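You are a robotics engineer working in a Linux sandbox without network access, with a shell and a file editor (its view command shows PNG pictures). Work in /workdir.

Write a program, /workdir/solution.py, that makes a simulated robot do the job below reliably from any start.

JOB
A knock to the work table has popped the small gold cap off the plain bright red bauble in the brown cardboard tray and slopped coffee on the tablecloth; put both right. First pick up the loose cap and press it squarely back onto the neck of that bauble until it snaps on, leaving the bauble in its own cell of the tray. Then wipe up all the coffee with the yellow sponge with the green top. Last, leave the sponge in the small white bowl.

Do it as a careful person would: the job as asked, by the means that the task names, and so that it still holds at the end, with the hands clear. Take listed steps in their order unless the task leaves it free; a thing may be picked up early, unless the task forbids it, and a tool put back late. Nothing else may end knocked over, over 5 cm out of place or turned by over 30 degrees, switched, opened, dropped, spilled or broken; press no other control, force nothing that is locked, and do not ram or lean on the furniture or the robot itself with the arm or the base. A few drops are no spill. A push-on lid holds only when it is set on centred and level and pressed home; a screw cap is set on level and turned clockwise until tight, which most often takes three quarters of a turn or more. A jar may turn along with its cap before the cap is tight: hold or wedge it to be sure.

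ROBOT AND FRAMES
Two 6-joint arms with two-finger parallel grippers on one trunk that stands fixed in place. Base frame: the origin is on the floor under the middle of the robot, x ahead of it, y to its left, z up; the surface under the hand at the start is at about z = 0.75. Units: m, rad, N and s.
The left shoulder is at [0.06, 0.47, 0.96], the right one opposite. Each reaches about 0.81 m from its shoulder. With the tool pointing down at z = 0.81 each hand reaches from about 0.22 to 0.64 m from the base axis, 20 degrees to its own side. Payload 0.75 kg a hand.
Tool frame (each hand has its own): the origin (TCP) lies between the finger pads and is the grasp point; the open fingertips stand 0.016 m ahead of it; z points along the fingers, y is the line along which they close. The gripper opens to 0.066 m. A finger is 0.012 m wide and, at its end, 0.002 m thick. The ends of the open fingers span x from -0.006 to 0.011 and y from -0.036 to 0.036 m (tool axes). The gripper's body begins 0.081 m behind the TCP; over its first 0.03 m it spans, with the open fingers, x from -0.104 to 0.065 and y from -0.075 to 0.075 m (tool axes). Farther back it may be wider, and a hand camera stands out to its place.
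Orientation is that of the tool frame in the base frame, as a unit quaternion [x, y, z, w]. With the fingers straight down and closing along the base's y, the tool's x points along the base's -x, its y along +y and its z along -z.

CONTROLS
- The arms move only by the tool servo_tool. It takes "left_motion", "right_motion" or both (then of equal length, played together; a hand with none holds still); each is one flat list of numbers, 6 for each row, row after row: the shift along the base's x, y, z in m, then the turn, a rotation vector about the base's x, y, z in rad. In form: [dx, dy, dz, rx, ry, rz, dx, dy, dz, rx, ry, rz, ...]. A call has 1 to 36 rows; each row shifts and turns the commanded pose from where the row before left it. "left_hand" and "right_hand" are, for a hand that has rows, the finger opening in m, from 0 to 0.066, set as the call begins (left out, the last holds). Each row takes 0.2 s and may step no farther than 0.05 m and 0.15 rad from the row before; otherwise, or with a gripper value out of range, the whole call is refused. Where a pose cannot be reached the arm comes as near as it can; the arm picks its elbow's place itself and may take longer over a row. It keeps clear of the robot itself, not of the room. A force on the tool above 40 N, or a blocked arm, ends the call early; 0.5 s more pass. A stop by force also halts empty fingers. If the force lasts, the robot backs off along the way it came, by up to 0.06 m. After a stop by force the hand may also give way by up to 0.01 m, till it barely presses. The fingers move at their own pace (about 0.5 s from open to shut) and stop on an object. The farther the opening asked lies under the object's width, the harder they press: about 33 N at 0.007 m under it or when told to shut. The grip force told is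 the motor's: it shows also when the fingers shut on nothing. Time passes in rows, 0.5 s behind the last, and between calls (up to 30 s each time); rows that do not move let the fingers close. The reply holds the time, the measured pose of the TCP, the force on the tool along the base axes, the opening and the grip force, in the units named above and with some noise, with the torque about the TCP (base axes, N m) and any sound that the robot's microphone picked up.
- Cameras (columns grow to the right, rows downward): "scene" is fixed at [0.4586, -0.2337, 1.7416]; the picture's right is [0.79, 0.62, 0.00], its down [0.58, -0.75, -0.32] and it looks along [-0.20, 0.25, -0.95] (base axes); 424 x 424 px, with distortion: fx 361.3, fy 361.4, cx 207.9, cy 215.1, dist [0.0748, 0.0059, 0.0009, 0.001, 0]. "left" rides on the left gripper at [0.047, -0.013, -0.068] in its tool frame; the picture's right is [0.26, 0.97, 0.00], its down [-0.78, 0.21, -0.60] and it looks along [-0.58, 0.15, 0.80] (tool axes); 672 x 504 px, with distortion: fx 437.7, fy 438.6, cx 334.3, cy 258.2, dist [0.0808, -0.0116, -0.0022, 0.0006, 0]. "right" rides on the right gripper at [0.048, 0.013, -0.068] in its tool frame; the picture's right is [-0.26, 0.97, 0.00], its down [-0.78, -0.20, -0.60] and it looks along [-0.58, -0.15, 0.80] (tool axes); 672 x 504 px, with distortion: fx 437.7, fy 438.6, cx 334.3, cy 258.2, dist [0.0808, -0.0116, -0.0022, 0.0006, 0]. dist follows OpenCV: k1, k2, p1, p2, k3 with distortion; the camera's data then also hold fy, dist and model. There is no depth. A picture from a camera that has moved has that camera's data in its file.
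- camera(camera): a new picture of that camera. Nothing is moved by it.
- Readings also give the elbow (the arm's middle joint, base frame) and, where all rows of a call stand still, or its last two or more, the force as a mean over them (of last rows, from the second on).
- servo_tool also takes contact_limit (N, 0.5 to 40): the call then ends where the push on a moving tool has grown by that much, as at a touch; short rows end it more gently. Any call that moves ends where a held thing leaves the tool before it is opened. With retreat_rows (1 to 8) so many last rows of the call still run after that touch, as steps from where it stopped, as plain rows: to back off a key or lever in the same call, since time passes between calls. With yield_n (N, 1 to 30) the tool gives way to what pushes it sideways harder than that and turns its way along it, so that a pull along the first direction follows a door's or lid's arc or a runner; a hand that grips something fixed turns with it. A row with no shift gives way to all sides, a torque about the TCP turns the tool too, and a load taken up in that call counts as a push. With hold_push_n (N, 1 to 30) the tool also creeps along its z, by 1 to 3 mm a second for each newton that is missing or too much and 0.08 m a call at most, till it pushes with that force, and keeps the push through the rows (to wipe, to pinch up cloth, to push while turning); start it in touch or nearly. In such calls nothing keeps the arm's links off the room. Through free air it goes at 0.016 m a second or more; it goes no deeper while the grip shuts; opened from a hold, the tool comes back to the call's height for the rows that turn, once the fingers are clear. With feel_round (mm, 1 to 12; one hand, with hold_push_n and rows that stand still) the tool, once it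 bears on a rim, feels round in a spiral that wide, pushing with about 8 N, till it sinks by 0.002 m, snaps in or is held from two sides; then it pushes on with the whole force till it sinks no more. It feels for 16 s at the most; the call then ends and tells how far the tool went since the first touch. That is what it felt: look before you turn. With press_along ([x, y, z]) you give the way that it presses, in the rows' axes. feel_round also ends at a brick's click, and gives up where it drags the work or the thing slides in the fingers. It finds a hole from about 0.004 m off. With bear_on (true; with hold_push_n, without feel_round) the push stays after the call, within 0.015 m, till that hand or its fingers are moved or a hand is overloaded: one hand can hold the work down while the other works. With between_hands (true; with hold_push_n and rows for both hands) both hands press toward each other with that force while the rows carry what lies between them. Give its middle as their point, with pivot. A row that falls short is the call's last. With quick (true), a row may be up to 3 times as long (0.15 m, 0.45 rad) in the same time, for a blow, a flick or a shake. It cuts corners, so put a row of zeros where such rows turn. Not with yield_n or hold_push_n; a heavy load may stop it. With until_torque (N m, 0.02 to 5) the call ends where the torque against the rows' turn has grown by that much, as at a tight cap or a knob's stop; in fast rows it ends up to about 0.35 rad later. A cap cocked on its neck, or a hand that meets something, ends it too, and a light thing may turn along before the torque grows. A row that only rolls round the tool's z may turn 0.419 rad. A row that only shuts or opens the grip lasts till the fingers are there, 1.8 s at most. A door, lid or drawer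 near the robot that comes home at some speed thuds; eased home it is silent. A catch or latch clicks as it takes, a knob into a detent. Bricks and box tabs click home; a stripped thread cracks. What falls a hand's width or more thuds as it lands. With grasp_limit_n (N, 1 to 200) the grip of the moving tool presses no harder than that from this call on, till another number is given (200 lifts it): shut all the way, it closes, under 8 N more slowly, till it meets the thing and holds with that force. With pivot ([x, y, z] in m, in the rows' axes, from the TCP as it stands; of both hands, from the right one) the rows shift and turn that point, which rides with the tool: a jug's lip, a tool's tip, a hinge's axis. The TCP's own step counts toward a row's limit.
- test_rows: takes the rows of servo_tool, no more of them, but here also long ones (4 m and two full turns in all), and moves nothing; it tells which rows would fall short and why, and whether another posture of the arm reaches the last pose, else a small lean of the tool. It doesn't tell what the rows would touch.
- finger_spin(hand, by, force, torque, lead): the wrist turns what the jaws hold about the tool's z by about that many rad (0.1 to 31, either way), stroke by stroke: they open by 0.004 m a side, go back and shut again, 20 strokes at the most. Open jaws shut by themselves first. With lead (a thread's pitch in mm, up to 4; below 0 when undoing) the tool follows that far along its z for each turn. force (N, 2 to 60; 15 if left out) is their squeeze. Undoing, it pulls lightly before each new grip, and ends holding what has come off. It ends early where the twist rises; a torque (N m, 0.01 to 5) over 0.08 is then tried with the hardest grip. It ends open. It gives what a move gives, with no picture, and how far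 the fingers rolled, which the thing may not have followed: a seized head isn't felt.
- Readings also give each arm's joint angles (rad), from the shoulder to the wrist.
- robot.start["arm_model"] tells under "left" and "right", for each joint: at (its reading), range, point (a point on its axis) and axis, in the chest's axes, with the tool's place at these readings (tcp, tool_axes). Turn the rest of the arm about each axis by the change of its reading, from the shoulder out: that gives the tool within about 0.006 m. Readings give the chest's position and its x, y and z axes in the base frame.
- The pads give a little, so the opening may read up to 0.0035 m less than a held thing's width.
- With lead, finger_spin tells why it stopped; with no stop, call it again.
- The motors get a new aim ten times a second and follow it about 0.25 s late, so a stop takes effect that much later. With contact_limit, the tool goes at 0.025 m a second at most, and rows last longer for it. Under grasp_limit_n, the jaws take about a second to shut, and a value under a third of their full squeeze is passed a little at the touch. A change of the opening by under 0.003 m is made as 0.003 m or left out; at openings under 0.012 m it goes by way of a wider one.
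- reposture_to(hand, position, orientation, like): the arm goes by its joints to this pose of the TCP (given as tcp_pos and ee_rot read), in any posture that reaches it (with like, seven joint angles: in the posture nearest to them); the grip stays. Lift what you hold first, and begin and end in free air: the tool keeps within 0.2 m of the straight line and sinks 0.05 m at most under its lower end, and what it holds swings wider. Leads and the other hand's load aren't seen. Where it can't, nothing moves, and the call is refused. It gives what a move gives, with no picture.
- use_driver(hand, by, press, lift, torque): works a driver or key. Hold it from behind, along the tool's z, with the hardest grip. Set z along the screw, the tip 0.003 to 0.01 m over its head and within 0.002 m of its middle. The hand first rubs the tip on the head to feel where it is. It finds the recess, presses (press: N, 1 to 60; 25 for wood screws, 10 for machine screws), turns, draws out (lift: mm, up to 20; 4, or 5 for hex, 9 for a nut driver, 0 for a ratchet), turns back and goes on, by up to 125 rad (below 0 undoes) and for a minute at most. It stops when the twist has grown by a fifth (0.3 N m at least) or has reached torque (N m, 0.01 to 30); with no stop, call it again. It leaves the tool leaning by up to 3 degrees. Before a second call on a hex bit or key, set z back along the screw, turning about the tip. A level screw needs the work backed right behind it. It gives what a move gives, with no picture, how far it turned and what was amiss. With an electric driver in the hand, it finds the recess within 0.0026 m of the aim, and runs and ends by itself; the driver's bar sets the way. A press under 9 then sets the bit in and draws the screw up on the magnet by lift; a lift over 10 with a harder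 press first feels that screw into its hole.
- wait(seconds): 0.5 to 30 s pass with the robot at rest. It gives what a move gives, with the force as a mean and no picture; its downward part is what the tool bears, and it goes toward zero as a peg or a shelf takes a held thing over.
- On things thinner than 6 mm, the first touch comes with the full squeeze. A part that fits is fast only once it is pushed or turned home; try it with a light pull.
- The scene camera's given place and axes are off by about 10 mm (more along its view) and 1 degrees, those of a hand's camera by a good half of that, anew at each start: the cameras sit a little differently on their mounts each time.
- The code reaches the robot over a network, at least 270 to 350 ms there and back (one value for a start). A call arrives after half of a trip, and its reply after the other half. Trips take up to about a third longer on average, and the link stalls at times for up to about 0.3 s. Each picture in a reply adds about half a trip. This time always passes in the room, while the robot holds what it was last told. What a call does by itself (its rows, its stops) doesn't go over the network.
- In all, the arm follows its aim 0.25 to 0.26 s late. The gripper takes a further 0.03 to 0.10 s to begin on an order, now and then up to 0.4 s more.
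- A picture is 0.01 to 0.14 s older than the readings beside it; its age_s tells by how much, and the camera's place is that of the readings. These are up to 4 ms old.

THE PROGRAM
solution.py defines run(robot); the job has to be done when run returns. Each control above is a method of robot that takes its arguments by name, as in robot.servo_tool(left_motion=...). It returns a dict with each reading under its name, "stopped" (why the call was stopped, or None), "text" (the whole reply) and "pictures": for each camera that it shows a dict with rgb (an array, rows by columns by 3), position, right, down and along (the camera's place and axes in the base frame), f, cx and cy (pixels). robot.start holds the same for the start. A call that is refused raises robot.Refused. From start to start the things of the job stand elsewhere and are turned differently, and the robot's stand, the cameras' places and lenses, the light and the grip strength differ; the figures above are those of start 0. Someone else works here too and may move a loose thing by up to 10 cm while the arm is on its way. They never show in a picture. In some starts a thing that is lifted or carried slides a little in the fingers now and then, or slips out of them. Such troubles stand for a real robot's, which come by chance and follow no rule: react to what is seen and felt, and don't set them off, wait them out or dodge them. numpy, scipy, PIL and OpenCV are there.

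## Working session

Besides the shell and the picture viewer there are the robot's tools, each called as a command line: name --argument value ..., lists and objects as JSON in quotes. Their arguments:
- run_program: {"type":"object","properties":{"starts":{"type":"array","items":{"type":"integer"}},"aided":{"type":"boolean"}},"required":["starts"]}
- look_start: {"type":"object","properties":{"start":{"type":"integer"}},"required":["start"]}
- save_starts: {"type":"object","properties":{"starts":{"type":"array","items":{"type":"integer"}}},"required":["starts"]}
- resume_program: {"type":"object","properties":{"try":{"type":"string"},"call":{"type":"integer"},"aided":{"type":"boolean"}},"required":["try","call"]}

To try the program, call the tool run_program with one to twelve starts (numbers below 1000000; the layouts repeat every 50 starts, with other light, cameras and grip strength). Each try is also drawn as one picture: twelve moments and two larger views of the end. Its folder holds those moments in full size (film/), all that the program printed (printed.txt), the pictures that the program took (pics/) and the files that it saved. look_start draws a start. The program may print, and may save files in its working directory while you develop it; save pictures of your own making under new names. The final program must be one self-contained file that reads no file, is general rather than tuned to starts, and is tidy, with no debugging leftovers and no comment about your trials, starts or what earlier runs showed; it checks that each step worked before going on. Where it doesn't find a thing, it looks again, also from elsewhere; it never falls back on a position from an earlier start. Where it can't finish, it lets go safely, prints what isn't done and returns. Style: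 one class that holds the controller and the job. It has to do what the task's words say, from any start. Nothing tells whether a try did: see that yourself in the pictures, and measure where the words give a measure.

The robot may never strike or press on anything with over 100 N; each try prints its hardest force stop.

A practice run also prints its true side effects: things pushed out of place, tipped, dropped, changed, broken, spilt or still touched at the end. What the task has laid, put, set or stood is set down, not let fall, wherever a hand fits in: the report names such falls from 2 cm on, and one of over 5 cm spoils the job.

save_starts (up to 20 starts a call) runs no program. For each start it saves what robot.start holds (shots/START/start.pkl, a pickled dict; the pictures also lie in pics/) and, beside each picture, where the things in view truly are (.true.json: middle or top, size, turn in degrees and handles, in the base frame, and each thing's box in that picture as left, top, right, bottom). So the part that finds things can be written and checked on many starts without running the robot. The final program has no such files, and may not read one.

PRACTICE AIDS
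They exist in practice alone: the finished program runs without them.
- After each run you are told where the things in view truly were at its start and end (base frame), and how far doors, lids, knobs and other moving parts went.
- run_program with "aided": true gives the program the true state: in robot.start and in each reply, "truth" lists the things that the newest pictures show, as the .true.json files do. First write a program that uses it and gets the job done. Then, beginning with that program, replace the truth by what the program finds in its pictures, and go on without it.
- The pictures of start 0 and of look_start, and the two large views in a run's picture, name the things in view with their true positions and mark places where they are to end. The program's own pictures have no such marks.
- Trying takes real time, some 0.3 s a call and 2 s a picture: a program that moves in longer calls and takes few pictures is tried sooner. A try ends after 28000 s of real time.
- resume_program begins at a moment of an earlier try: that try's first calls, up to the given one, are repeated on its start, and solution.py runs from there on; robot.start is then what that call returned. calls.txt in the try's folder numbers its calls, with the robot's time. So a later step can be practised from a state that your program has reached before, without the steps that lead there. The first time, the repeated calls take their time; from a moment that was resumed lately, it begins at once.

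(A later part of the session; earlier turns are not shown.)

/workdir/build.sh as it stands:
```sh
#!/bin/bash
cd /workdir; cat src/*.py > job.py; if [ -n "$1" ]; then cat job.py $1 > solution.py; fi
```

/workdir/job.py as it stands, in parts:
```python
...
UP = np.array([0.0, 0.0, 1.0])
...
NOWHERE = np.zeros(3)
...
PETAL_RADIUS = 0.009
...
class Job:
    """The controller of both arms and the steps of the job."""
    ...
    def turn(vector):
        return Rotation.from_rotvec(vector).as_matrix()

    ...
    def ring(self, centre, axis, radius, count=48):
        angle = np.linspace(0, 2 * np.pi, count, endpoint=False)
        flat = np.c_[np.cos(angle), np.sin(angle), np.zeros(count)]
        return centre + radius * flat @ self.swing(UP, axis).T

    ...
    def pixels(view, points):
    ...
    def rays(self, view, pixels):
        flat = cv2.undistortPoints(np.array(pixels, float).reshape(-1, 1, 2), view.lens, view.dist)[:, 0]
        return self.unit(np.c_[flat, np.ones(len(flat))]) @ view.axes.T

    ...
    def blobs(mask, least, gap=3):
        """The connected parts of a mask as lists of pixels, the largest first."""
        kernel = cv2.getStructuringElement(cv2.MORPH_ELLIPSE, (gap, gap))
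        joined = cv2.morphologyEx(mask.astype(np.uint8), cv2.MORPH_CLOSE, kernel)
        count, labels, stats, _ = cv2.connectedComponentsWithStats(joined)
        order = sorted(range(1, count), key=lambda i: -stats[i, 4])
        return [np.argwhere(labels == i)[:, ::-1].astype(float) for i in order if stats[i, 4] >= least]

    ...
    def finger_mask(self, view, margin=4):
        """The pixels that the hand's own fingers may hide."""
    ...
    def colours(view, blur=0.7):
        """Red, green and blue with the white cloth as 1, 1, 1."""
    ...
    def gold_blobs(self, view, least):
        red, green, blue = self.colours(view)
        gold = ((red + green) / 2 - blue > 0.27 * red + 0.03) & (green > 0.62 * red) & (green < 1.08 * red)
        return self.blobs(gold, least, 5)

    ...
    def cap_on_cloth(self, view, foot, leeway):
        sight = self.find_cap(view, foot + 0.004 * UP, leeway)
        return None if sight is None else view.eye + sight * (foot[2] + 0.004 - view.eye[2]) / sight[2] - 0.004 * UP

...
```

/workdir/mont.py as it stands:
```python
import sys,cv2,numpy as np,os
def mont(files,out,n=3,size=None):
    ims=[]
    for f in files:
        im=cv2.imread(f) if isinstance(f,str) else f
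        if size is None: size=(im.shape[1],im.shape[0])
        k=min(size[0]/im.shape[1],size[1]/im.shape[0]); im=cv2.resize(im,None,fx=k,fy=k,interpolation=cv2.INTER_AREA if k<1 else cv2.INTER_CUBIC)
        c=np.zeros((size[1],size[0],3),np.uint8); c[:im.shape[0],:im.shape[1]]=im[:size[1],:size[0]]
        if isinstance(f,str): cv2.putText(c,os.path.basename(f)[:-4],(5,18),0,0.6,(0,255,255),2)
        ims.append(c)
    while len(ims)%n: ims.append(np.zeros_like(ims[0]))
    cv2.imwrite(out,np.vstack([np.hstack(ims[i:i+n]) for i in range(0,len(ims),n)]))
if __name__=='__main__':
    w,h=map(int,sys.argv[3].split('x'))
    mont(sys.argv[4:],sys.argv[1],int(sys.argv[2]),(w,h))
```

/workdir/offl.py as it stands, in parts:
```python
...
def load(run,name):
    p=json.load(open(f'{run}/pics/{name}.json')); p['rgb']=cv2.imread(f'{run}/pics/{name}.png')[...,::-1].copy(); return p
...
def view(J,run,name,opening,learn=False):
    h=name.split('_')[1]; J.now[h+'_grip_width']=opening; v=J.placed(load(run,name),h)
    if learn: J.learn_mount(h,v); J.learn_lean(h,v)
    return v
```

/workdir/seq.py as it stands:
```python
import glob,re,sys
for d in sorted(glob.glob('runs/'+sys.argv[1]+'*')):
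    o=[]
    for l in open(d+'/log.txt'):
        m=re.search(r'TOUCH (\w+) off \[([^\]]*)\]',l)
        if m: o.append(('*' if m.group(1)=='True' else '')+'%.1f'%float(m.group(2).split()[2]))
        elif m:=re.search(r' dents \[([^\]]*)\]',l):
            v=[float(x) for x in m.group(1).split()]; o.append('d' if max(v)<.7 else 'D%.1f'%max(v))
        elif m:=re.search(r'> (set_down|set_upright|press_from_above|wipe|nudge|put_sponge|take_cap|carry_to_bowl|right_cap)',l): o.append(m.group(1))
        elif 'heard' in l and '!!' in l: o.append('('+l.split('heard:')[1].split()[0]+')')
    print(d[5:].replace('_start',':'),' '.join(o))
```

run_program --starts '[355,356,363,320,368,369]' --aided false

```text
start 355: the program ran to its end; ended at 388 s after 184 calls; force stops 0; side effects: none; picture: runs/076_start355/film.png
truly, at the start (base frame, m): plain bauble middle [0.374, 0.278, 0.786], turned -90.0 degrees; sponge middle [0.294, -0.358, 0.766]; weighing bowl middle [0.45, -0.312, 0.774], turned 179.0 degrees; bauble cap middle [0.374, 0.062, 0.823], turned -90.0 degrees; bauble cap middle [0.374, 0.134, 0.823], turned -90.0 degrees; bauble cap middle [0.446, 0.134, 0.823], turned -90.0 degrees; bauble cap middle [0.374, 0.206, 0.823], turned -90.0 degrees; plain bauble middle [0.374, 0.062, 0.786], turned -90.0 degrees; plain bauble middle [0.374, 0.134, 0.786], turned -90.0 degrees; bauble cap middle [0.446, 0.206, 0.823], turned -90.0 degrees; plain bauble middle [0.446, 0.134, 0.786], turned -90.0 degrees; plain bauble middle [0.374, 0.206, 0.786], turned -90.0 degrees; bauble tray middle [0.41, 0.17, 0.764], turned -90.0 degrees; plain bauble middle [0.446, 0.206, 0.786], turned -90.0 degrees; bauble cap middle [0.446, 0.278, 0.823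], turned -90.0 degrees; turntable switch middle [0.529, 0.107, 0.767], slid to 0.0 (shut 0.0, open 0.014)
truly, at the end (base frame, m): plain bauble middle [0.374, 0.278, 0.786], turned -90.0 degrees; sponge middle [0.464, -0.308, 0.8]; weighing bowl middle [0.45, -0.312, 0.774], turned 179.0 degrees; bauble cap middle [0.375, 0.278, 0.823], turned -98.0 degrees; bauble cap middle [0.446, 0.278, 0.823], turned -90.0 degrees; bauble cap middle [0.374, 0.206, 0.823], turned -90.0 degrees; plain bauble middle [0.446, 0.278, 0.786], turned -90.0 degrees; rubber stamp middle [0.54, -0.39, 0.789], turned -90.0 degrees; plain bauble middle [0.374, 0.206, 0.786], turned -90.0 degrees; white print blank middle [0.545, 0.46, 0.751], turned -90.0 degrees; gift card middle [0.545, -0.51, 0.75], turned -90.0 degrees; bauble cap middle [0.446, 0.206, 0.823], turned -90.0 degrees; cash box key middle [0.52, -0.723, 0.79], turned to 0.0 degrees (shut 0.0, open 90.0); plain bauble middle [0.446, 0.206, 0.786], turned -90.0 degrees; engraver switch middle [0.634, 0.287, 0.95], slid to 0.0 (shut 0.0, open 0.014)
truly, parts that move: turntable switch slides from 0 (shut) to 14 (open) mm: 0 at the start, 0 to 0 on the way, 0 at the end; kitchen scale tare button slides from 0 (shut) to 2 (open) mm: -0 at the start, -0 to -0 on the way, -0 at the end; cash box key turns from 0 (shut) to 90 (open) degrees: 0 at the start, 0 to 0 on the way, 0 at the end; engraver switch slides from 0 (shut) to 14 (open) mm: 0 at the start, 0 to 0 on the way, 0 at the end; heat press switch slides from 0 (shut) to 14 (open) mm: 0 at the start, 0 to 0 on the way, 0 at the end; turntable plate turns from 0 (shut) to 360 (open) degrees: 0 at the start, 0 to 0 on the way, 0 at the end; cash box lid turns from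 0 (shut) to 105 (open) degrees: -0 at the start, -0 to -0 on the way, -0 at the end
Done: cap on, coffee wiped up, sponge in the bowl.

start 356: the program ran to its end; ended at 324 s after 143 calls; force stops 0; side effects: none; picture: runs/076_start356/film.png
truly, at the start (base frame, m): plain bauble middle [0.374, 0.328, 0.786], turned -90.0 degrees; sponge middle [0.39, -0.302, 0.766]; weighing bowl middle [0.439, -0.182, 0.774], turned 78.0 degrees; bauble cap middle [0.374, 0.112, 0.823], turned -90.0 degrees; bauble cap middle [0.374, 0.184, 0.823], turned -90.0 degrees; bauble cap middle [0.374, 0.256, 0.823], turned -90.0 degrees; bauble cap middle [0.446, 0.184, 0.823], turned -90.0 degrees; plain bauble middle [0.374, 0.112, 0.786], turned -90.0 degrees; plain bauble middle [0.374, 0.184, 0.786], turned -90.0 degrees; kitchen scale tare button middle [0.539, -0.105, 0.769], slid to -0.0 (shut 0.0, open 0.002); bauble cap middle [0.446, 0.256, 0.823], turned -90.0 degrees; plain bauble middle [0.374, 0.256, 0.786], turned -90.0 degrees; plain bauble middle [0.446, 0.184, 0.786], turned -90.0 degrees; bauble cap middle [0.29, 0.07, 0.759], turned -90.0 degrees; bauble tray middle [0.41, 0.22, 0.764], turned -90.0 degrees; plain bauble middle [0.446, 0.256, 0.786], turned -90.0 degrees
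truly, at the end (base frame, m): plain bauble middle [0.374, 0.328, 0.786], turned -90.0 degrees; sponge middle [0.454, -0.179, 0.802]; weighing bowl middle [0.439, -0.182, 0.774], turned 79.0 degrees; bauble cap middle [0.375, 0.328, 0.823], turned -92.0 degrees; bauble cap middle [0.446, 0.328, 0.823], turned -90.0 degrees; bauble cap middle [0.374, 0.256, 0.823], turned -90.0 degrees; plain bauble middle [0.446, 0.328, 0.786], turned -90.0 degrees; plain bauble middle [0.374, 0.256, 0.786], turned -90.0 degrees; bauble cap middle [0.446, 0.256, 0.823], turned -90.0 degrees; plain bauble middle [0.446, 0.256, 0.786], turned -90.0 degrees; bauble cap middle [0.374, 0.184, 0.823], turned -90.0 degrees; heat press switch middle [0.534, 0.627, 0.771], slid to 0.0 (shut 0.0, open 0.014); cash box key middle [0.52, -0.673, 0.79], turned to 0.0 degrees (shut 0.0, open 90.0); white print blank middle [0.545, 0.51, 0.751], turned -90.0 degrees; engraver switch middle [0.634, 0.337, 0.95], slid to 0.0 (shut 0.0, open 0.014); gift card middle [0.545, -0.46, 0.75], turned -90.0 degrees
truly, parts that move: kitchen scale tare button slides from 0 (shut) to 2 (open) mm: -0 at the start, -0 to -0 on the way, -0 at the end; heat press switch slides from 0 (shut) to 14 (open) mm: 0 at the start, 0 to 0 on the way, 0 at the end; engraver switch slides from 0 (shut) to 14 (open) mm: 0 at the start, 0 to 0 on the way, 0 at the end; turntable switch slides from 0 (shut) to 14 (open) mm: 0 at the start, 0 to 0 on the way, 0 at the end; turntable plate turns from 0 (shut) to 360 (open) degrees: 0 at the start, 0 to 0 on the way, 0 at the end; cash box lid turns from 0 (shut) to 105 (open) degrees: -0 at the start, -0 to -0 on the way, -0 at the end; cash box key turns from 0 (shut) to 90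 (open) degrees: 0 at the start, 0 to 0 on the way, 0 at the end
Done: cap on, coffee wiped up, sponge in the bowl.

start 363: the program ran to its end; ended at 299 s after 129 calls; force stops 0; side effects: none; picture: runs/076_start363/film.png
truly, at the start (base frame, m): plain bauble middle [0.374, 0.228, 0.786], turned -90.0 degrees; sponge middle [0.293, -0.303, 0.766]; weighing bowl middle [0.468, -0.308, 0.774], turned 179.0 degrees; bauble cap middle [0.374, 0.084, 0.823], turned -90.0 degrees; bauble cap middle [0.374, 0.012, 0.823], turned -90.0 degrees; bauble cap middle [0.374, 0.156, 0.823], turned -90.0 degrees; plain bauble middle [0.374, 0.084, 0.786], turned -90.0 degrees; kitchen scale tare button middle [0.539, -0.205, 0.769], slid to -0.0 (shut 0.0, open 0.002); bauble cap middle [0.446, 0.084, 0.823], turned -90.0 degrees; plain bauble middle [0.374, 0.012, 0.786], turned -90.0 degrees; plain bauble middle [0.374, 0.156, 0.786], turned -90.0 degrees; bauble cap middle [0.446, 0.156, 0.823], turned -90.0 degrees; bauble cap middle [0.29, -0.03, 0.759], turned -90.0 degrees; plain bauble middle [0.446, 0.084, 0.786], turned -90.0 degrees; bauble cap middle [0.446, 0.228, 0.823], turned -90.0 degrees; plain bauble middle [0.446, 0.156, 0.786], turned -90.0 degrees
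truly, at the end (base frame, m): plain bauble middle [0.373, 0.228, 0.786], turned -90.0 degrees; sponge middle [0.481, -0.305, 0.8]; weighing bowl middle [0.468, -0.308, 0.774], turned 179.0 degrees; bauble cap middle [0.372, 0.228, 0.823], turned -92.0 degrees; rubber stamp middle [0.54, -0.44, 0.789], turned -90.0 degrees; bauble cap middle [0.446, 0.228, 0.823], turned -90.0 degrees; gift card middle [0.545, -0.56, 0.75], turned -90.0 degrees; plain bauble middle [0.446, 0.228, 0.786], turned -90.0 degrees; white print blank middle [0.545, 0.41, 0.751], turned -90.0 degrees; bauble cap middle [0.374, 0.156, 0.823], turned -90.0 degrees
truly, parts that move: kitchen scale tare button slides from 0 (shut) to 2 (open) mm: -0 at the start, -0 to -0 on the way, -0 at the end; turntable switch slides from 0 (shut) to 14 (open) mm: 0 at the start, 0 to 0 on the way, 0 at the end; heat press switch slides from 0 (shut) to 14 (open) mm: 0 at the start, 0 to 0 on the way, 0 at the end; turntable plate turns from 0 (shut) to 360 (open) degrees: 0 at the start, 0 to 0 on the way, 0 at the end; cash box lid turns from 0 (shut) to 105 (open) degrees: -0 at the start, -0 to -0 on the way, -0 at the end
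Done: cap on, coffee wiped up, sponge in the bowl.

start 320: the program ran to its end; ended at 302 s after 141 calls; force stops 0; side effects: none; picture: runs/076_start320/film.png
truly, at the start (base frame, m): plain bauble middle [0.324, 0.278, 0.786], turned -90.0 degrees; sponge middle [0.277, -0.347, 0.766]; weighing bowl middle [0.41, -0.25, 0.774], turned -90.0 degrees; bauble cap middle [0.324, 0.134, 0.823], turned -90.0 degrees; bauble cap middle [0.324, 0.206, 0.823], turned -90.0 degrees; bauble cap middle [0.396, 0.134, 0.823], turned -90.0 degrees; bauble cap middle [0.324, 0.062, 0.823], turned -90.0 degrees; bauble cap middle [0.396, 0.206, 0.823], turned -90.0 degrees; plain bauble middle [0.324, 0.134, 0.786], turned -90.0 degrees; plain bauble middle [0.324, 0.206, 0.786], turned -90.0 degrees; bauble cap middle [0.396, 0.278, 0.823], turned -90.0 degrees; plain bauble middle [0.396, 0.134, 0.786], turned -90.0 degrees; plain bauble middle [0.324, 0.062, 0.786], turned -90.0 degrees; plain bauble middle [0.396, 0.206, 0.786], turned -90.0 degrees; bauble tray middle [0.36, 0.17, 0.764], turned -90.0 degrees; plain bauble middle [0.396, 0.278, 0.786], turned -90.0 degrees
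truly, at the end (base frame, m): plain bauble middle [0.323, 0.279, 0.786], turned -90.0 degrees; sponge middle [0.409, -0.217, 0.8]; weighing bowl middle [0.397, -0.224, 0.774], turned -87.0 degrees; bauble cap middle [0.322, 0.279, 0.823], turned -98.0 degrees; bauble cap middle [0.396, 0.278, 0.823], turned -90.0 degrees; plain bauble middle [0.396, 0.278, 0.786], turned -90.0 degrees; rubber stamp middle [0.49, -0.39, 0.789], turned -90.0 degrees; bauble cap middle [0.324, 0.206, 0.823], turned -90.0 degrees; white print blank middle [0.495, 0.46, 0.751], turned -90.0 degrees; gift card middle [0.495, -0.51, 0.75], turned -90.0 degrees; bauble cap middle [0.396, 0.206, 0.823], turned -90.0 degrees; plain bauble middle [0.324, 0.206, 0.786], turned -90.0 degrees; engraver switch middle [0.584, 0.287, 0.95], slid to 0.0 (shut 0.0, open 0.014); start key middle [0.63, 0.34, 0.987], slid to -0.0 (shut 0.0, open 0.002); plain bauble middle [0.396, 0.206, 0.786], turned -90.0 degrees; coin middle [0.565, -0.53, 0.751], turned -90.0 degrees
truly, parts that move: kitchen scale tare button slides from 0 (shut) to 2 (open) mm: -0 at the start, -0 to -0 on the way, -0 at the end; engraver switch slides from 0 (shut) to 14 (open) mm: 0 at the start, 0 to 0 on the way, 0 at the end; start key slides from 0 (shut) to 2 (open) mm: -0 at the start, -0 to -0 on the way, -0 at the end; cash box lid turns from 0 (shut) to 105 (open) degrees: -0 at the start, -0 to -0 on the way, -0 at the end; turntable switch slides from 0 (shut) to 14 (open) mm: 0 at the start, 0 to 0 on the way, 0 at the end; turntable plate turns from 0 (shut) to 360 (open) degrees: 0 at the start, 0 to 0 on the way, 0 at the end
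Done: cap on, coffee wiped up, sponge in the bowl.

start 368: the program ran to its end; ended at 320 s after 150 calls; force stops 0; side effects: none; picture: runs/076_start368/film.png
truly, at the start (base frame, m): plain bauble middle [0.374, 0.278, 0.786], turned -90.0 degrees; sponge middle [0.337, -0.294, 0.766]; weighing bowl middle [0.463, -0.26, 0.774], turned -4.0 degrees; bauble cap middle [0.374, 0.134, 0.823], turned -90.0 degrees; bauble cap middle [0.374, 0.206, 0.823], turned -90.0 degrees; bauble cap middle [0.374, 0.062, 0.823], turned -90.0 degrees; bauble cap middle [0.446, 0.134, 0.823], turned -90.0 degrees; plain bauble middle [0.374, 0.134, 0.786], turned -90.0 degrees; bauble cap middle [0.446, 0.206, 0.823], turned -90.0 degrees; plain bauble middle [0.374, 0.206, 0.786], turned -90.0 degrees; plain bauble middle [0.374, 0.062, 0.786], turned -90.0 degrees; plain bauble middle [0.446, 0.134, 0.786], turned -90.0 degrees; plain bauble middle [0.446, 0.206, 0.786], turned -90.0 degrees; bauble cap middle [0.446, 0.278, 0.823], turned -90.0 degrees; bauble tray middle [0.41, 0.17, 0.764], turned -90.0 degrees; bauble cap middle [0.29, 0.02, 0.759], turned -90.0 degrees
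truly, at the end (base frame, m): plain bauble middle [0.374, 0.278, 0.786], turned -90.0 degrees; sponge middle [0.475, -0.253, 0.8]; weighing bowl middle [0.463, -0.26, 0.774], turned -4.0 degrees; bauble cap middle [0.373, 0.278, 0.823], turned -100.0 degrees; bauble cap middle [0.446, 0.278, 0.823], turned -90.0 degrees; bauble cap middle [0.374, 0.206, 0.823], turned -90.0 degrees; plain bauble middle [0.446, 0.278, 0.786], turned -90.0 degrees; rubber stamp middle [0.54, -0.39, 0.789], turned -90.0 degrees; plain bauble middle [0.374, 0.206, 0.786], turned -90.0 degrees; white print blank middle [0.545, 0.46, 0.751], turned -90.0 degrees; gift card middle [0.545, -0.51, 0.75], turned -90.0 degrees; bauble cap middle [0.446, 0.206, 0.823], turned -90.0 degrees; plain bauble middle [0.446, 0.206, 0.786], turned -90.0 degrees; engraver switch middle [0.634, 0.287, 0.95], slid to 0.0 (shut 0.0, open 0.014)
truly, parts that move: kitchen scale tare button slides from 0 (shut) to 2 (open) mm: -0 at the start, -0 to -0 on the way, -0 at the end; engraver switch slides from 0 (shut) to 14 (open) mm: 0 at the start, 0 to 0 on the way, 0 at the end; turntable switch slides from 0 (shut) to 14 (open) mm: 0 at the start, 0 to 0 on the way, 0 at the end; turntable plate turns from 0 (shut) to 360 (open) degrees: 0 at the start, 0 to 0 on the way, 0 at the end
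Done: cap on, coffee wiped up, sponge in the bowl.

start 369: the program ran to its end; ended at 313 s after 136 calls; force stops 0; side effects: none; picture: runs/076_start369/film.png
truly, at the start (base frame, m): plain bauble middle [0.324, 0.278, 0.786], turned -90.0 degrees; sponge middle [0.253, -0.242, 0.766]; weighing bowl middle [0.394, -0.295, 0.774], turned 24.0 degrees; bauble cap middle [0.324, 0.062, 0.823], turned -90.0 degrees; bauble cap middle [0.324, 0.134, 0.823], turned -90.0 degrees; bauble cap middle [0.396, 0.134, 0.823], turned -90.0 degrees; bauble cap middle [0.324, 0.206, 0.823], turned -90.0 degrees; plain bauble middle [0.324, 0.062, 0.786], turned -90.0 degrees; kitchen scale tare button middle [0.489, -0.155, 0.769], slid to -0.0 (shut 0.0, open 0.002); plain bauble middle [0.324, 0.134, 0.786], turned -90.0 degrees; bauble cap middle [0.24, 0.02, 0.759], turned -90.0 degrees; bauble cap middle [0.396, 0.206, 0.823], turned -90.0 degrees; plain bauble middle [0.396, 0.134, 0.786], turned -90.0 degrees; plain bauble middle [0.324, 0.206, 0.786], turned -90.0 degrees; plain bauble middle [0.396, 0.206, 0.786], turned -90.0 degrees; bauble tray middle [0.36, 0.17, 0.764], turned -90.0 degrees
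truly, at the end (base frame, m): plain bauble middle [0.325, 0.278, 0.786], turned -90.0 degrees; sponge middle [0.405, -0.287, 0.8]; weighing bowl middle [0.394, -0.295, 0.774], turned 24.0 degrees; bauble cap middle [0.326, 0.278, 0.823], turned -103.0 degrees; bauble cap middle [0.396, 0.278, 0.823], turned -90.0 degrees; plain bauble middle [0.396, 0.278, 0.786], turned -90.0 degrees; rubber stamp middle [0.49, -0.39, 0.789], turned -90.0 degrees; bauble cap middle [0.324, 0.206, 0.823], turned -90.0 degrees; white print blank middle [0.495, 0.46, 0.751], turned -90.0 degrees; gift card middle [0.495, -0.51, 0.75], turned -90.0 degrees; bauble cap middle [0.396, 0.206, 0.823], turned -90.0 degrees; plain bauble middle [0.324, 0.206, 0.786], turned -90.0 degrees; engraver switch middle [0.584, 0.287, 0.95], slid to 0.0 (shut 0.0, open 0.014); cash box key middle [0.47, -0.723, 0.79], turned to 0.0 degrees (shut 0.0, open 90.0); start key middle [0.63, 0.34, 0.987], slid to -0.0 (shut 0.0, open 0.002); plain bauble middle [0.396, 0.206, 0.786], turned -90.0 degrees
truly, parts that move: kitchen scale tare button slides from 0 (shut) to 2 (open) mm: -0 at the start, -0 to -0 on the way, -0 at the end; turntable switch slides from 0 (shut) to 14 (open) mm: 0 at the start, 0 to 0 on the way, 0 at the end; engraver switch slides from 0 (shut) to 14 (open) mm: 0 at the start, 0 to 0 on the way, 0 at the end; start key slides from 0 (shut) to 2 (open) mm: -0 at the start, -0 to -0 on the way, -0 at the end; cash box lid turns from 0 (shut) to 105 (open) degrees: -0 at the start, -0 to -0 on the way, -0 at the end; heat press switch slides from 0 (shut) to 14 (open) mm: 0 at the start, 0 to 0 on the way, 0 at the end; turntable plate turns from 0 (shut) to 360 (open) degrees: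 0 at the start, 0 to 0 on the way, 0 at the end; cash box key turns from 0 (shut) to 90 (open) degrees: 0 at the start, 0 to 0 on the way, 0 at the end
Done: cap on, coffee wiped up, sponge in the bowl.
```

```bash
cd /workdir; python seq.py 076; for s in 355 356 363 320 368 369; do echo == $s; grep -E "find_neck|find_vertical|left the tool|heard|sits_as|> set_down|> set_cap|> take_cap|> fetch" runs/076_start$s/log.txt | grep -v "   \. " | awk '/> take_sponge/{exit} {print}' | cut -c1-70 | head -14 | tr '\n' '|'; echo; done; grep -A12 "> set_cap_on" runs/076_start356/log.txt | cut -c1-130 | head -16; grep -A7 "> set_down" runs/076_start*/log.txt | cut -c1-150 | head -20
```

```text
076:320 take_cap -0.3 *-3.1 (snap) d d wipe carry_to_bowl put_sponge
076:355 take_cap 2.6 set_down take_cap 0.8 *-2.5 (snap) D7.6 d d wipe carry_to_bowl put_sponge
076:356 take_cap *-2.8 press_from_above (snap) d d wipe carry_to_bowl put_sponge
076:363 take_cap *-3.1 (snap) d d wipe carry_to_bowl put_sponge
076:368 take_cap *-3.1 (snap) D7.4 D1.1 d d wipe carry_to_bowl put_sponge
076:369 take_cap 0.1 *-3.7 (snap) d d wipe carry_to_bowl put_sponge
== 355
t16 find_vertical {up=[-18.6 -39.7 999. ] doubt=0.004423}|t19 find_vertical {up=[ 13.3  -1.2 999.9] doubt=0.003759}|t22 find_neck {axis=[  -5.1   -6.3 1000. ] share=0.75}|t22 > take_cap (left)|t35 find_vertical {up=[-15.6   8.  999.8] doubt=0.007588}|t70 > set_cap_on ([-1.8 -0.  -1.2])|t73 find_neck {axis=[   5.     4.5 1000. ] share=0.7917}|t73 sits_as_before True|t84 > set_down (left [275.3 280.7 783.7])|t104 find_vertical {up=[   0.4    3.5 1000. ] doubt=0.00355}|t107 find_vertical {up=[  -1.3    1.8 1000. ] doubt=0.00378}|t110 find_neck {axis=[  -0.1    1.4 1000. ] share=0.6667}|t110 > take_cap (left)|t115 find_vertical {up=[   7.9   -3.1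 1000. ] doubt=0.003932}|
== 356
t16 find_vertical {up=[  3.3 -68.3 997.7] doubt=0.00548}|t20 find_vertical {up=[   8.     2.1 1000. ] doubt=0.003613}|t23 find_neck {axis=[ -7.6 -10.4 999.9] share=0.6806}|t23 > take_cap (left)|t36 find_vertical {up=[-52.9   6.2 998.6] doubt=0.007478}|t64 > set_cap_on ([-0.1 -0.   1.1])|t66 find_neck {axis=[   0.6   -0.1 1000. ] share=0.4444}|t66 sits_as_before True|t96 find_vertical {up=[  6.9  11.9 999.9] doubt=0.005151}|t116 !! heard: snap|t126 find_vertical {up=[ -6.9  -8.6 999.9] doubt=0.007051}|t144 find_vertical {up=[ 14.1  -0.4 999.9] doubt=0.005913}|t158 find_vertical {up=[  -7.7    5.8 1000. ] doubt=0.006189}|t192 find_vertical {up=[   0.3   -6.8 1000. ] doubt=0.005093}|
== 363
t17 find_vertical {up=[-28.6 -88.9 995.6] doubt=0.004775}|t20 find_vertical {up=[ 15.3  -1.9 999.9] doubt=0.003178}|t23 find_vertical {up=[   4.3    5.2 1000. ] doubt=0.003432}|t26 find_neck {axis=[  -4.8   -3.7 1000. ] share=0.5556}|t26 > take_cap (left)|t41 find_vertical {up=[-51.3  20.5 998.5] doubt=0.00536}|t44 find_vertical {up=[   3.    -9.1 1000. ] doubt=0.008602}|t74 > set_cap_on ([1.  0.  3.3])|t78 find_neck {axis=[   7.5    1.4 1000. ] share=0.75}|t78 sits_as_before True|t102 !! heard: snap|t113 find_vertical {up=[  -2.     1.8 1000. ] doubt=0.009283}|t130 find_vertical {up=[ -4.9  34.8 999.4] doubt=0.006692}|t134 find_vertical {up=[   0.9    3.2 1000. ] doubt=0.005844}|
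== 320
t16 find_vertical {up=[ -9.8   5.6 999.9] doubt=0.00402}|t19 find_vertical {up=[   3.5   -3.9 1000. ] doubt=0.003005}|t22 find_vertical {up=[  -2.4    0.9 1000. ] doubt=0.003032}|t25 find_neck {axis=[  -4.5   -6.7 1000. ] share=0.6111}|t25 > take_cap (left)|t38 find_vertical {up=[ 10.1  -3.7 999.9] doubt=0.008066}|t41 find_vertical {up=[  -4.7    6.1 1000. ] doubt=0.007721}|t69 > set_cap_on ([0.1 0.  1.2])|t71 find_neck {axis=[   6.     0.1 1000. ] share=0.625}|t71 sits_as_before True|t97 find_neck {axis=[   2.2   -1.5 1000. ] share=0.6806}|t97 sits_as_before True|t110 !! heard: snap|t120 find_vertical {up=[   5.8   -0.3 1000. ] doubt=0.008082}|
== 368
t16 find_vertical {up=[-13.6  32.9 999.4] doubt=0.003668}|t19 find_vertical {up=[   2.5   -3.2 1000. ] doubt=0.00463}|t22 find_neck {axis=[ -9.1  -8.9 999.9] share=0.6944}|t22 > take_cap (left)|t36 find_vertical {up=[ 12.9  -0.4 999.9] doubt=0.007781}|t71 > set_cap_on ([0.2 0.  1.1])|t73 find_neck {axis=[ -9.7  -4.8 999.9] share=0.6806}|t73 sits_as_before True|t96 !! heard: snap|t107 find_vertical {up=[  -3.9    1.8 1000. ] doubt=0.005117}|t124 find_vertical {up=[ 39.4  22.7 999. ] doubt=0.00531}|t138 find_vertical {up=[ -4.   -9.2 999.9] doubt=0.005508}|t166 find_vertical {up=[   3.1    2.9 1000. ] doubt=0.006463}|t315 find_vertical {up=[  7.8  -8.4 999.9] doubt=0.005611}|
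== 369
t17 find_vertical {up=[-13.5 -40.7 999.1] doubt=0.004859}|t20 find_vertical {up=[   3.9    0.3 1000. ] doubt=0.004274}|t23 find_neck {axis=[ -7.4  -8.5 999.9] share=0.7083}|t23 > take_cap (left)|t37 find_vertical {up=[-21.1   9.5 999.7] doubt=0.009618}|t67 > set_cap_on ([-0.8 -0.   1.4])|t70 find_neck {axis=[   1.    -0.3 1000. ] share=0.7083}|t70 sits_as_before True|t96 find_neck {axis=[  6.1 -17.2 999.8] share=0.6667}|t96 sits_as_before True|t113 !! heard: snap|t124 find_vertical {up=[  -3.2    6.1 1000. ] doubt=0.004959}|t141 find_vertical {up=[ 46.9 -15.7 998.8] doubt=0.00476}|t156 find_vertical {up=[-13.7  17.2 999.8] doubt=0.004371}|
t64 > set_cap_on ([-0.1 -0.   1.1])
t66    . l [377.4 330.5 856. ] F [ 2.2 -0.6 -1.7] w 14.7 g 26 q [ 25  11 114  -3  58  27]  
t66   look 8 left []
t66 find_neck {axis=[   0.6   -0.1 1000. ] share=0.4444}
t66 sits_as_before True
t69    . l [375.7 329.8 822.8] F [ 3.2 -2.2 -4.3] w 14.7 g 26 q [ 25  14 117  -4  51  28]  
t69   look 9 left []
t69 find_held [-1.1 -0.   1.1]
t72    . l [374.2 331.7 823.3] F [ 0.  -1.4 -1.6] w 14.7 g 26 q [ 25  14 117  -4  52  28]  
t74    . l [375.1 331.6 823.3] F [ 4.2 -3.2 -0.5] w 14.7 g 26 q [ 25  14 117  -4  51  27]  
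t76    . l [375.2 331.5 823.4] F [ 1.9 -1.3 -3.3] w 14.7 g 26 q [ 25  14 117  -4  51  27]  
t78    . l [374.9 330.8 823.5] F [ 3.7 -1.6 -1. ] w 14.7 g 26 q [ 25  14 117  -4  51  27]  
t80    . l [374.8 330.9 823.5] F [ 6.2 -3.2 -1.3] w 14.7 g 26 q [ 25  14 117  -4  51  27]  
runs/076_start355/log.txt:t84 > set_down (left [275.3 280.7 783.7])
runs/076_start355/log.txt-t89    . l [358.5 386.2 772.2] F [ 1.4  0.3 -4.8] w 14.6 g 33 q [ 17  16 128  -3  36  19]  
runs/076_start355/log.txt-t91    . l [360.2 385.9 756.6] F [ 1.9 -0.5 -4.8] w 14.6 g 33 q [ 17  19 128  -4  33  19]  
runs/076_start355/log.txt-t93    . l [357.5 386.6 752.5] F [ 1.2  0.5 10.1] w 14.6 g 33 q [ 17  20 128  -3  33  19]  
runs/076_start355/log.txt-t93 > press (left [0. 0. 0.])
runs/076_start355/log.txt-t94    . l [356.4 386.9 752.5] F [ 5.1  0.2 -8.5] w 14.6 g 32 q [ 17  20 128  -4  34  20]  
runs/076_start355/log.txt-t94 press True
runs/076_start355/log.txt-t96    . l [356.2 387.3 752.8] F [ 0.5 -0.4 -7.8] w 34.6 g 0 q [ 17  20 128  -4  34  20]  
```

```bash
cd /workdir && for s in 300 301; do grep DROP runs/070_start$s/log.txt | cut -c1-400; tail -1 runs/070_start$s/calls.txt; tail -3 runs/070_start$s/log.txt | cut -c1-200; done; tail -2 runs/064_start320/calls.txt; cat t_pose.py; cat devres.py | head -30
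```

```text
t70 DROP [{'name': 'bauble cap', 'centre': [0.385, 0.458, 0.756], 'size': [0.016, 0.016, 0.019], 'yaw': -49.0, 'tilt': 118, 'foot_top_z': [0.742, 0.77]}]
43 106.1 s camera
t96   look 11 left [('plain ba', [0.424, 0.328, 0.786], 0, -90.0), ('sponge', [0.34, -0.234, 0.766], None, None), ('bauble c', [0.385, 0.458, 0.756], 118, -49.0)]
t106    . l [383.  457.  772.9] F [-2.1 -1.  -4.4] w 39.6 g 0 q [  2  18 124   3  41 -81]  
t106   look 12 left [('plain ba', [0.424, 0.328, 0.786], 0, -90.0), ('sponge', [0.34, -0.234, 0.766], None, None), ('bauble c', [0.385, 0.458, 0.756], 118, -49.0)]
t66 DROP [{'name': 'bauble cap', 'centre': [0.279, 0.377, 0.762], 'size': [0.016, 0.016, 0.019], 'yaw': -61.0, 'tilt': 51, 'foot_top_z': [0.75, 0.774]}]
41 102.3 s camera
t92   look 11 left [('plain ba', [0.324, 0.278, 0.786], 0, -90.0), ('sponge', [0.263, -0.196, 0.766], None, None), ('bauble c', [0.279, 0.377, 0.762], 51, -61.0)]
t102    . l [279.1 376.8 774.7] F [ 1.8 -1.9  1.3] w 39.8 g 0 q [ 23   6 145   2  29 -60]  
t102   look 12 left [('plain ba', [0.324, 0.278, 0.786], 0, -90.0), ('sponge', [0.263, -0.196, 0.766], None, None), ('bauble c', [0.279, 0.377, 0.762], 51, -61.0)]
67 139.4 s servo_tool
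68 145.4 s servo_tool
import pickle,glob,re,os
from job import *
np.set_printoptions(precision=1,suppress=True)
class K(Job):
    def cap_posture(self, view, guess):
        spot = self.pixels(view, guess)
        blob = min(self.gold_blobs(view, 120), key=lambda blob: np.linalg.norm(blob.mean(0) - spot))
        sides = self.ring(NOWHERE, UP, 1.0, 32)[:, :2]
        def on_level(pixel):
            sight = self.rays(view, pixel)[0]
            return view.eye + sight * (guess[2] - view.eye[2]) / sight[2]
        middle, fits = on_level(blob.mean(0)), []
        for way in self.ring(NOWHERE, UP, 1.0, 48):
            for tilt in (0.0, .9, 1.57, 2.06):
                frame = self.turn(tilt * np.cross(UP, way))
                axis = frame @ UP
                points = np.vstack([self.ring(middle - 0.006 * axis, axis, PETAL_RADIUS), self.ring(middle + 0.003 * axis, axis, 0.0073),
                                    self.ring(middle + 0.0095 * axis, frame @ way, 0.005)])
                misfit = (blob @ sides.T).max(0) - (self.pixels(view, points) @ sides.T).max(0)
                shift = 2 * misfit @ sides / len(sides)
                fits.append((np.std(misfit - sides @ shift), tilt, way, on_level(self.pixels(view, middle) + shift), misfit.mean()))
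        return [min((f for f in fits if f[1]==t),key=lambda f:f[0]) for t in (0.0,.9,1.57,2.06)]
J=K.__new__(K)
for s in (300,301,303,304):
    V=pickle.load(open(f'runs/070_start{s}/views.pkl','rb'))
    for c,t,v in V[-8:]:
        cap=[x for x in v.truth if 'cap' in x['name'] and x['centre'][2]<.8][0]
        F=J.cap_posture(v,np.r_[cap['centre'][:2],.757]); b=min(F,key=lambda f:f[0])
        print(s,cap['tilt'],'cost',np.array([f[0] for f in F]),'best',b[1],'az',np.degrees(np.arctan2(b[2][1],b[2][0])).round(),'pos',(b[3]-cap['centre'])*1e3,'size %.1f'%b[4])
def run(robot):
    J=Dev(robot)
    try:
        t=[x for x in robot.start['truth'] if x['name']=='plain bauble'][0]; J.ball=np.array(t['centre'])-[0,0,.002]
        J.grip('left',.04); J.come_over_ball(None); J.come_over_ball(None)
        for i in range(5):
            axis=J.cap_on_neck()
            if axis is None or J.snapped: break
            if axis[2]<np.cos(.2): J.set_upright(axis)
            else: J.press_from_above(axis)
    finally: J.dump()
```

```bash
cd /workdir && python t_pose.py && cat > t_tipv.py <<'E'
import pickle
from job import *
from mont import mont
J=Job.__new__(Job); ims=[]
for s in (300,301):
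    V=pickle.load(open(f'runs/070_start{s}/views.pkl','rb'))
    for c,t,v in V[-8:][::2]:
        cap=[x for x in v.truth if 'cap' in x['name'] and x['centre'][2]<.8][0]
        x,y=J.pixels(v,np.array(cap['centre'])).astype(int); h=int(.022*438/np.linalg.norm(v.eye-cap['centre']))
        im=v.rgb[...,::-1].copy(); m=im*0
        for b in J.gold_blobs(v,5): m[tuple(b.astype(int).T[::-1])]=255
        for q in (im,m): ims.append(cv2.resize(np.pad(q,((h,h),(h,h),(0,0)))[y:y+2*h,x:x+2*h],(200,200),interpolation=cv2.INTER_CUBIC))
mont(ims,'tmp/a.png',8,(200,200))
E
python t_tipv.py
```

```text
300 118 cost [2.8 1.8 2.6 2. ] best 0.9 az -75.0 pos [6.9 2.9 1. ] size -5.5
300 118 cost [2.8 1.8 2.5 2. ] best 0.9 az 120.0 pos [7.7 2.7 1. ] size -5.0
300 118 cost [5.2 2.9 3.8 3.1] best 0.9 az -83.0 pos [7.  2.4 1. ] size -6.8
300 118 cost [5.8 3.3 3.5 3. ] best 2.06 az 68.0 pos [7.6 3.7 1. ] size -3.6
300 118 cost [5.2 4.8 2.8 1.1] best 2.06 az -158.0 pos [4.7 2.5 1. ] size -0.6
300 118 cost [5.5 5.1 3.8 2.6] best 2.06 az -165.0 pos [6.5 1.3 1. ] size -2.7
300 118 cost [4.7 3.2 2.4 1.6] best 2.06 az -165.0 pos [3.4 1.7 1. ] size 0.3
300 118 cost [5.2 4.4 3.1 1.7] best 2.06 az -158.0 pos [6.6 0.2 1. ] size -0.4
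301 51 cost [1.  0.3 2.2 1.5] best 0.9 az -150.0 pos [ 4.8  0.6 -5. ] size -0.3
301 51 cost [0.8 0.4 2.3 1.4] best 0.9 az -150.0 pos [ 4.1 -0.1 -5. ] size -0.4
301 51 cost [1.2 0.6 4.2 1.4] best 0.9 az -158.0 pos [ 4.2 -0.1 -5. ] size 2.0
301 51 cost [1.4 0.6 4.6 1.4] best 0.9 az -150.0 pos [ 4.4 -0.4 -5. ] size 2.5
301 51 cost [1.8 0.6 4.3 1.3] best 0.9 az -150.0 pos [ 3.9 -0.9 -5. ] size 2.4
301 51 cost [4.6 1.  4.  2.1] best 0.9 az -150.0 pos [ 5.2 -0.8 -5. ] size 1.1
301 51 cost [5.5 1.2 3.9 2.1] best 0.9 az -150.0 pos [ 3.  -1.5 -5. ] size 1.6
301 51 cost [4.8 2.6 3.1 2.1] best 2.06 az -105.0 pos [ 5.2 -1.8 -5. ] size 1.8
303 0 cost [0.3 1.5 2.9 1.7] best 0.0 az 0.0 pos [ 0.3 -0.5 -2. ] size -1.1
303 0 cost [0.3 1.  2.5 1.3] best 0.0 az 120.0 pos [-0.7 -0.1 -2. ] size -1.2
303 0 cost [0.6 1.4 3.9 1.4] best 0.0 az 0.0 pos [-1.3  0.2 -2. ] size -1.1
303 0 cost [0.6 1.2 3.9 1.3] best 0.0 az 0.0 pos [-1.4  0.5 -2. ] size -1.2
303 0 cost [0.8 1.7 3.5 1.3] best 0.0 az 45.0 pos [-0.2  0.2 -2. ] size -1.1
303 0 cost [0.6 1.4 4.4 1.6] best 0.0 az 135.0 pos [-1.7  1.5 -2. ] size -1.3
303 0 cost [0.7 1.5 3.7 1.3] best 0.0 az 82.0 pos [ 1.   0.3 -2. ] size -0.9
303 0 cost [0.7 1.7 4.5 1.6] best 0.0 az 142.0 pos [-1.2  2.8 -2. ] size -1.0
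304 0 cost [0.2 1.4 2.7 1.5] best 0.0 az 0.0 pos [ 1.   5.9 -2. ] size -0.9
304 0 cost [0.4 1.2 2.6 1.3] best 0.0 az 0.0 pos [-2.1  7.1 -2. ] size -1.2
304 0 cost [0.6 1.6 3.9 1.3] best 0.0 az 60.0 pos [-1.5  2.1 -2. ] size -0.9
304 0 cost [0.7 1.7 4.3 1.4] best 0.0 az 53.0 pos [-1.3  1.2 -2. ] size -0.9
304 0 cost [0.6 1.3 4.3 1.3] best 0.0 az 45.0 pos [-0.6  0.3 -2. ] size -1.1
304 0 cost [0.7 1.9 4.9 1.9] best 0.0 az 0.0 pos [-1.5  2.4 -2. ] size -1.0
304 0 cost [0.5 1.3 4.2 1.4] best 0.0 az 75.0 pos [ 0.9 -0.2 -2. ] size -0.9
304 0 cost [0.7 1.9 4.7 1.8] best 0.0 az -98.0 pos [-0.6  3.5 -2. ] size -1.0
```

View /workdir/tmp/a.png

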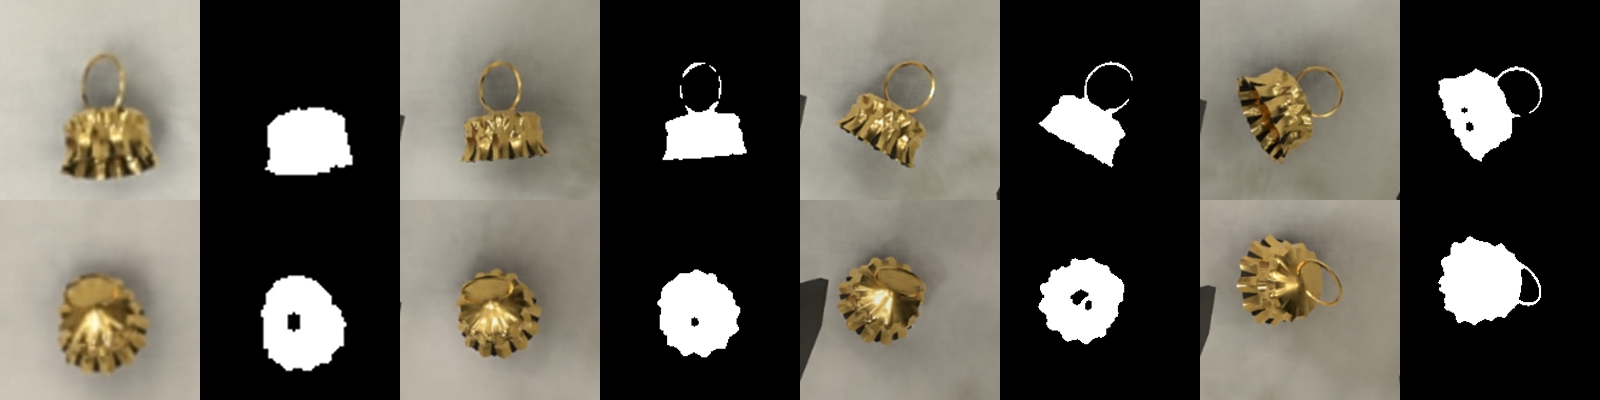

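```bash
cd /workdir && cat > t_pose2.py <<'E'
import pickle,glob,re,os,sys
from job import *
np.set_printoptions(precision=1,suppress=True)
TH=float(sys.argv[1])
class K(Job):
    def cap_lie(self, view, middle):
        red, green, blue = self.colours(view)
        gold = ((red + green) / 2 - blue > TH * red + 0.02) & ~self.finger_mask(view)
        spot = self.pixels(view, middle)
        blob = min(self.blobs(gold, 120, 5), key=lambda blob: np.linalg.norm(blob.mean(0) - spot))
        sides = self.ring(NOWHERE, UP, 1.0, 32)[:, :2]
        outline, fits = (blob @ sides.T).max(0), []
        for tilt in (0.0, 0.9, 2.06):
            for way in self.ring(NOWHERE, UP, 1.0, 48):
                axis = self.turn(tilt * np.cross(UP, way)) @ UP
                points = middle + np.vstack([self.ring(-0.006 * axis, axis, PETAL_RADIUS), self.ring(0.003 * axis, axis, 0.0073),
                                    self.ring(0.0095 * axis, np.cross(axis,np.cross(UP,way)), 0.005)])
                misfit = outline - (self.pixels(view, points) @ sides.T).max(0)
                shift = 2 * misfit @ sides / len(sides)
                sight = self.rays(view, spot + shift)[0]
                fits.append((np.std(misfit - sides @ shift), tilt, way, view.eye + sight * (middle[2] - view.eye[2]) / sight[2], misfit.mean()))
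        return [min((f for f in fits if f[1]==t),key=lambda f:f[0]) for t in (0.0,.9,2.06)]
J=K.__new__(K)
for s in (300,301,303):
    V=pickle.load(open(f'runs/070_start{s}/views.pkl','rb'))
    for c,t,v in V[-7:]:
        cap=[x for x in v.truth if 'cap' in x['name'] and x['centre'][2]<.8][0]
        F=J.cap_lie(v,np.r_[cap['centre'][:2],.758]); b=min(F,key=lambda f:f[0])
        print(s,cap['tilt'],'cost',np.array([f[0] for f in F]),'best',b[1],'az',np.degrees(np.arctan2(b[2][1],b[2][0])).round(),'pos',(b[3]-cap['centre'])*1e3,'size %.1f'%b[4])
rows=[]
for d in sorted(glob.glob('runs/076*')+glob.glob('runs/066*')+glob.glob('runs/065*')):
    V=pickle.load(open(d+'/views.pkl','rb'))
    for c,t,v in V[:14]:
        if c=='left' and abs(v.opening-.04)<.003 and .795<v.tcp[2]<.815:
            foot=J.cap_on_cloth(v,np.r_[v.tcp[:2],.75],.02)
            if foot is None: continue
            F=J.cap_lie(v,foot+.008*UP); rows.append([f[0] for f in F])
rows=np.array(rows); print(len(rows),'upright cost max',rows[:,0].max().round(2),'ratio max',(rows[:,0]/rows[:,1:].min(1)).max().round(2), np.sort(rows[:,0])[-5:])
E
./build.sh; python t_pose2.py 0.16;  python t_pose2.py 0.11 | awk 'NR<8 || NR>21'
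```

```text
300 118 cost [2.7 1.4 1.3] best 2.06 az -38.0 pos [6.  1.8 2. ] size -2.2
300 118 cost [5.4 4.3 1.3] best 2.06 az -158.0 pos [5.4 2.1 2. ] size -1.6
300 118 cost [5.9 4.9 1.4] best 2.06 az -158.0 pos [5.8 2.1 2. ] size -1.0
300 118 cost [5.2 4.5 1.6] best 2.06 az -158.0 pos [4.6 2.1 2. ] size -0.9
300 118 cost [5.6 5.1 1.8] best 2.06 az -158.0 pos [5.7 1.3 2. ] size -1.8
300 118 cost [4.6 3.4 1.7] best 2.06 az -165.0 pos [3.4 1.2 2. ] size 1.0
300 118 cost [5.4 4.2 1.7] best 2.06 az -158.0 pos [6.2 0.6 2. ] size 0.4
301 51 cost [0.8 0.6 1.4] best 0.9 az -150.0 pos [ 3.8 -0.1 -4. ] size 0.2
301 51 cost [1.3 0.8 1.6] best 0.9 az -150.0 pos [ 3.8 -0.3 -4. ] size 1.4
301 51 cost [1.5 0.7 1.7] best 0.9 az -150.0 pos [ 3.8 -0.6 -4. ] size 1.8
301 51 cost [1.7 1.2 1.2] best 0.9 az -150.0 pos [ 3.6 -1.3 -4. ] size 2.2
301 51 cost [4.8 1.5 2.2] best 0.9 az -150.0 pos [ 4.8 -0.4 -4. ] size 0.2
301 51 cost [5.5 1.5 2.1] best 0.9 az -150.0 pos [ 3.1 -2.  -4. ] size 2.7
301 51 cost [6.4 1.3 3.5] best 0.9 az -150.0 pos [ 5.3 -0.3 -4. ] size 0.4
303 0 cost [0.3 1.  1.2] best 0.0 az 127.0 pos [-1.  -0.1 -1. ] size -0.2
303 0 cost [0.5 1.  1.2] best 0.0 az 0.0 pos [-1.8  0.1 -1. ] size 0.5
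303 0 cost [0.5 1.2 1.2] best 0.0 az 0.0 pos [-1.9  0.4 -1. ] size 0.3
303 0 cost [0.9 1.7 1.4] best 0.0 az 53.0 pos [-0.5 -0.2 -1. ] size 0.3
303 0 cost [0.4 1.1 1.3] best 0.0 az 142.0 pos [-2.1  1.7 -1. ] size 0.4
303 0 cost [0.8 1.6 1.5] best 0.0 az 82.0 pos [ 1.  -0.1 -1. ] size 0.5
303 0 cost [0.7 1.4 1.3] best 0.0 az 135.0 pos [-1.3  3.3 -1. ] size 1.0
28 upright cost max 1.02 ratio max 0.83 [0.9 0.9 0.9 1.  1. ]
300 118 cost [3.  2.1 0.8] best 2.06 az -158.0 pos [6.  1.9 2. ] size -1.1
300 118 cost [5.4 4.4 1.3] best 2.06 az -158.0 pos [5.4 2.2 2. ] size -1.0
300 118 cost [5.9 4.8 1.5] best 2.06 az -158.0 pos [5.8 2.1 2. ] size -0.4
300 118 cost [5.2 4.6 1.5] best 2.06 az -158.0 pos [4.6 2.2 2. ] size -0.4
300 118 cost [5.7 5.3 1.8] best 2.06 az -158.0 pos [5.6 1.3 2. ] size -1.1
300 118 cost [4.7 3.4 1.7] best 2.06 az -165.0 pos [3.5 1.2 2. ] size 1.6
300 118 cost [5.4 4.1 1.7] best 2.06 az -158.0 pos [6.1 0.6 2. ] size 0.9
28 upright cost max 0.96 ratio max 0.82 [0.9 0.9 0.9 0.9 1. ]
```

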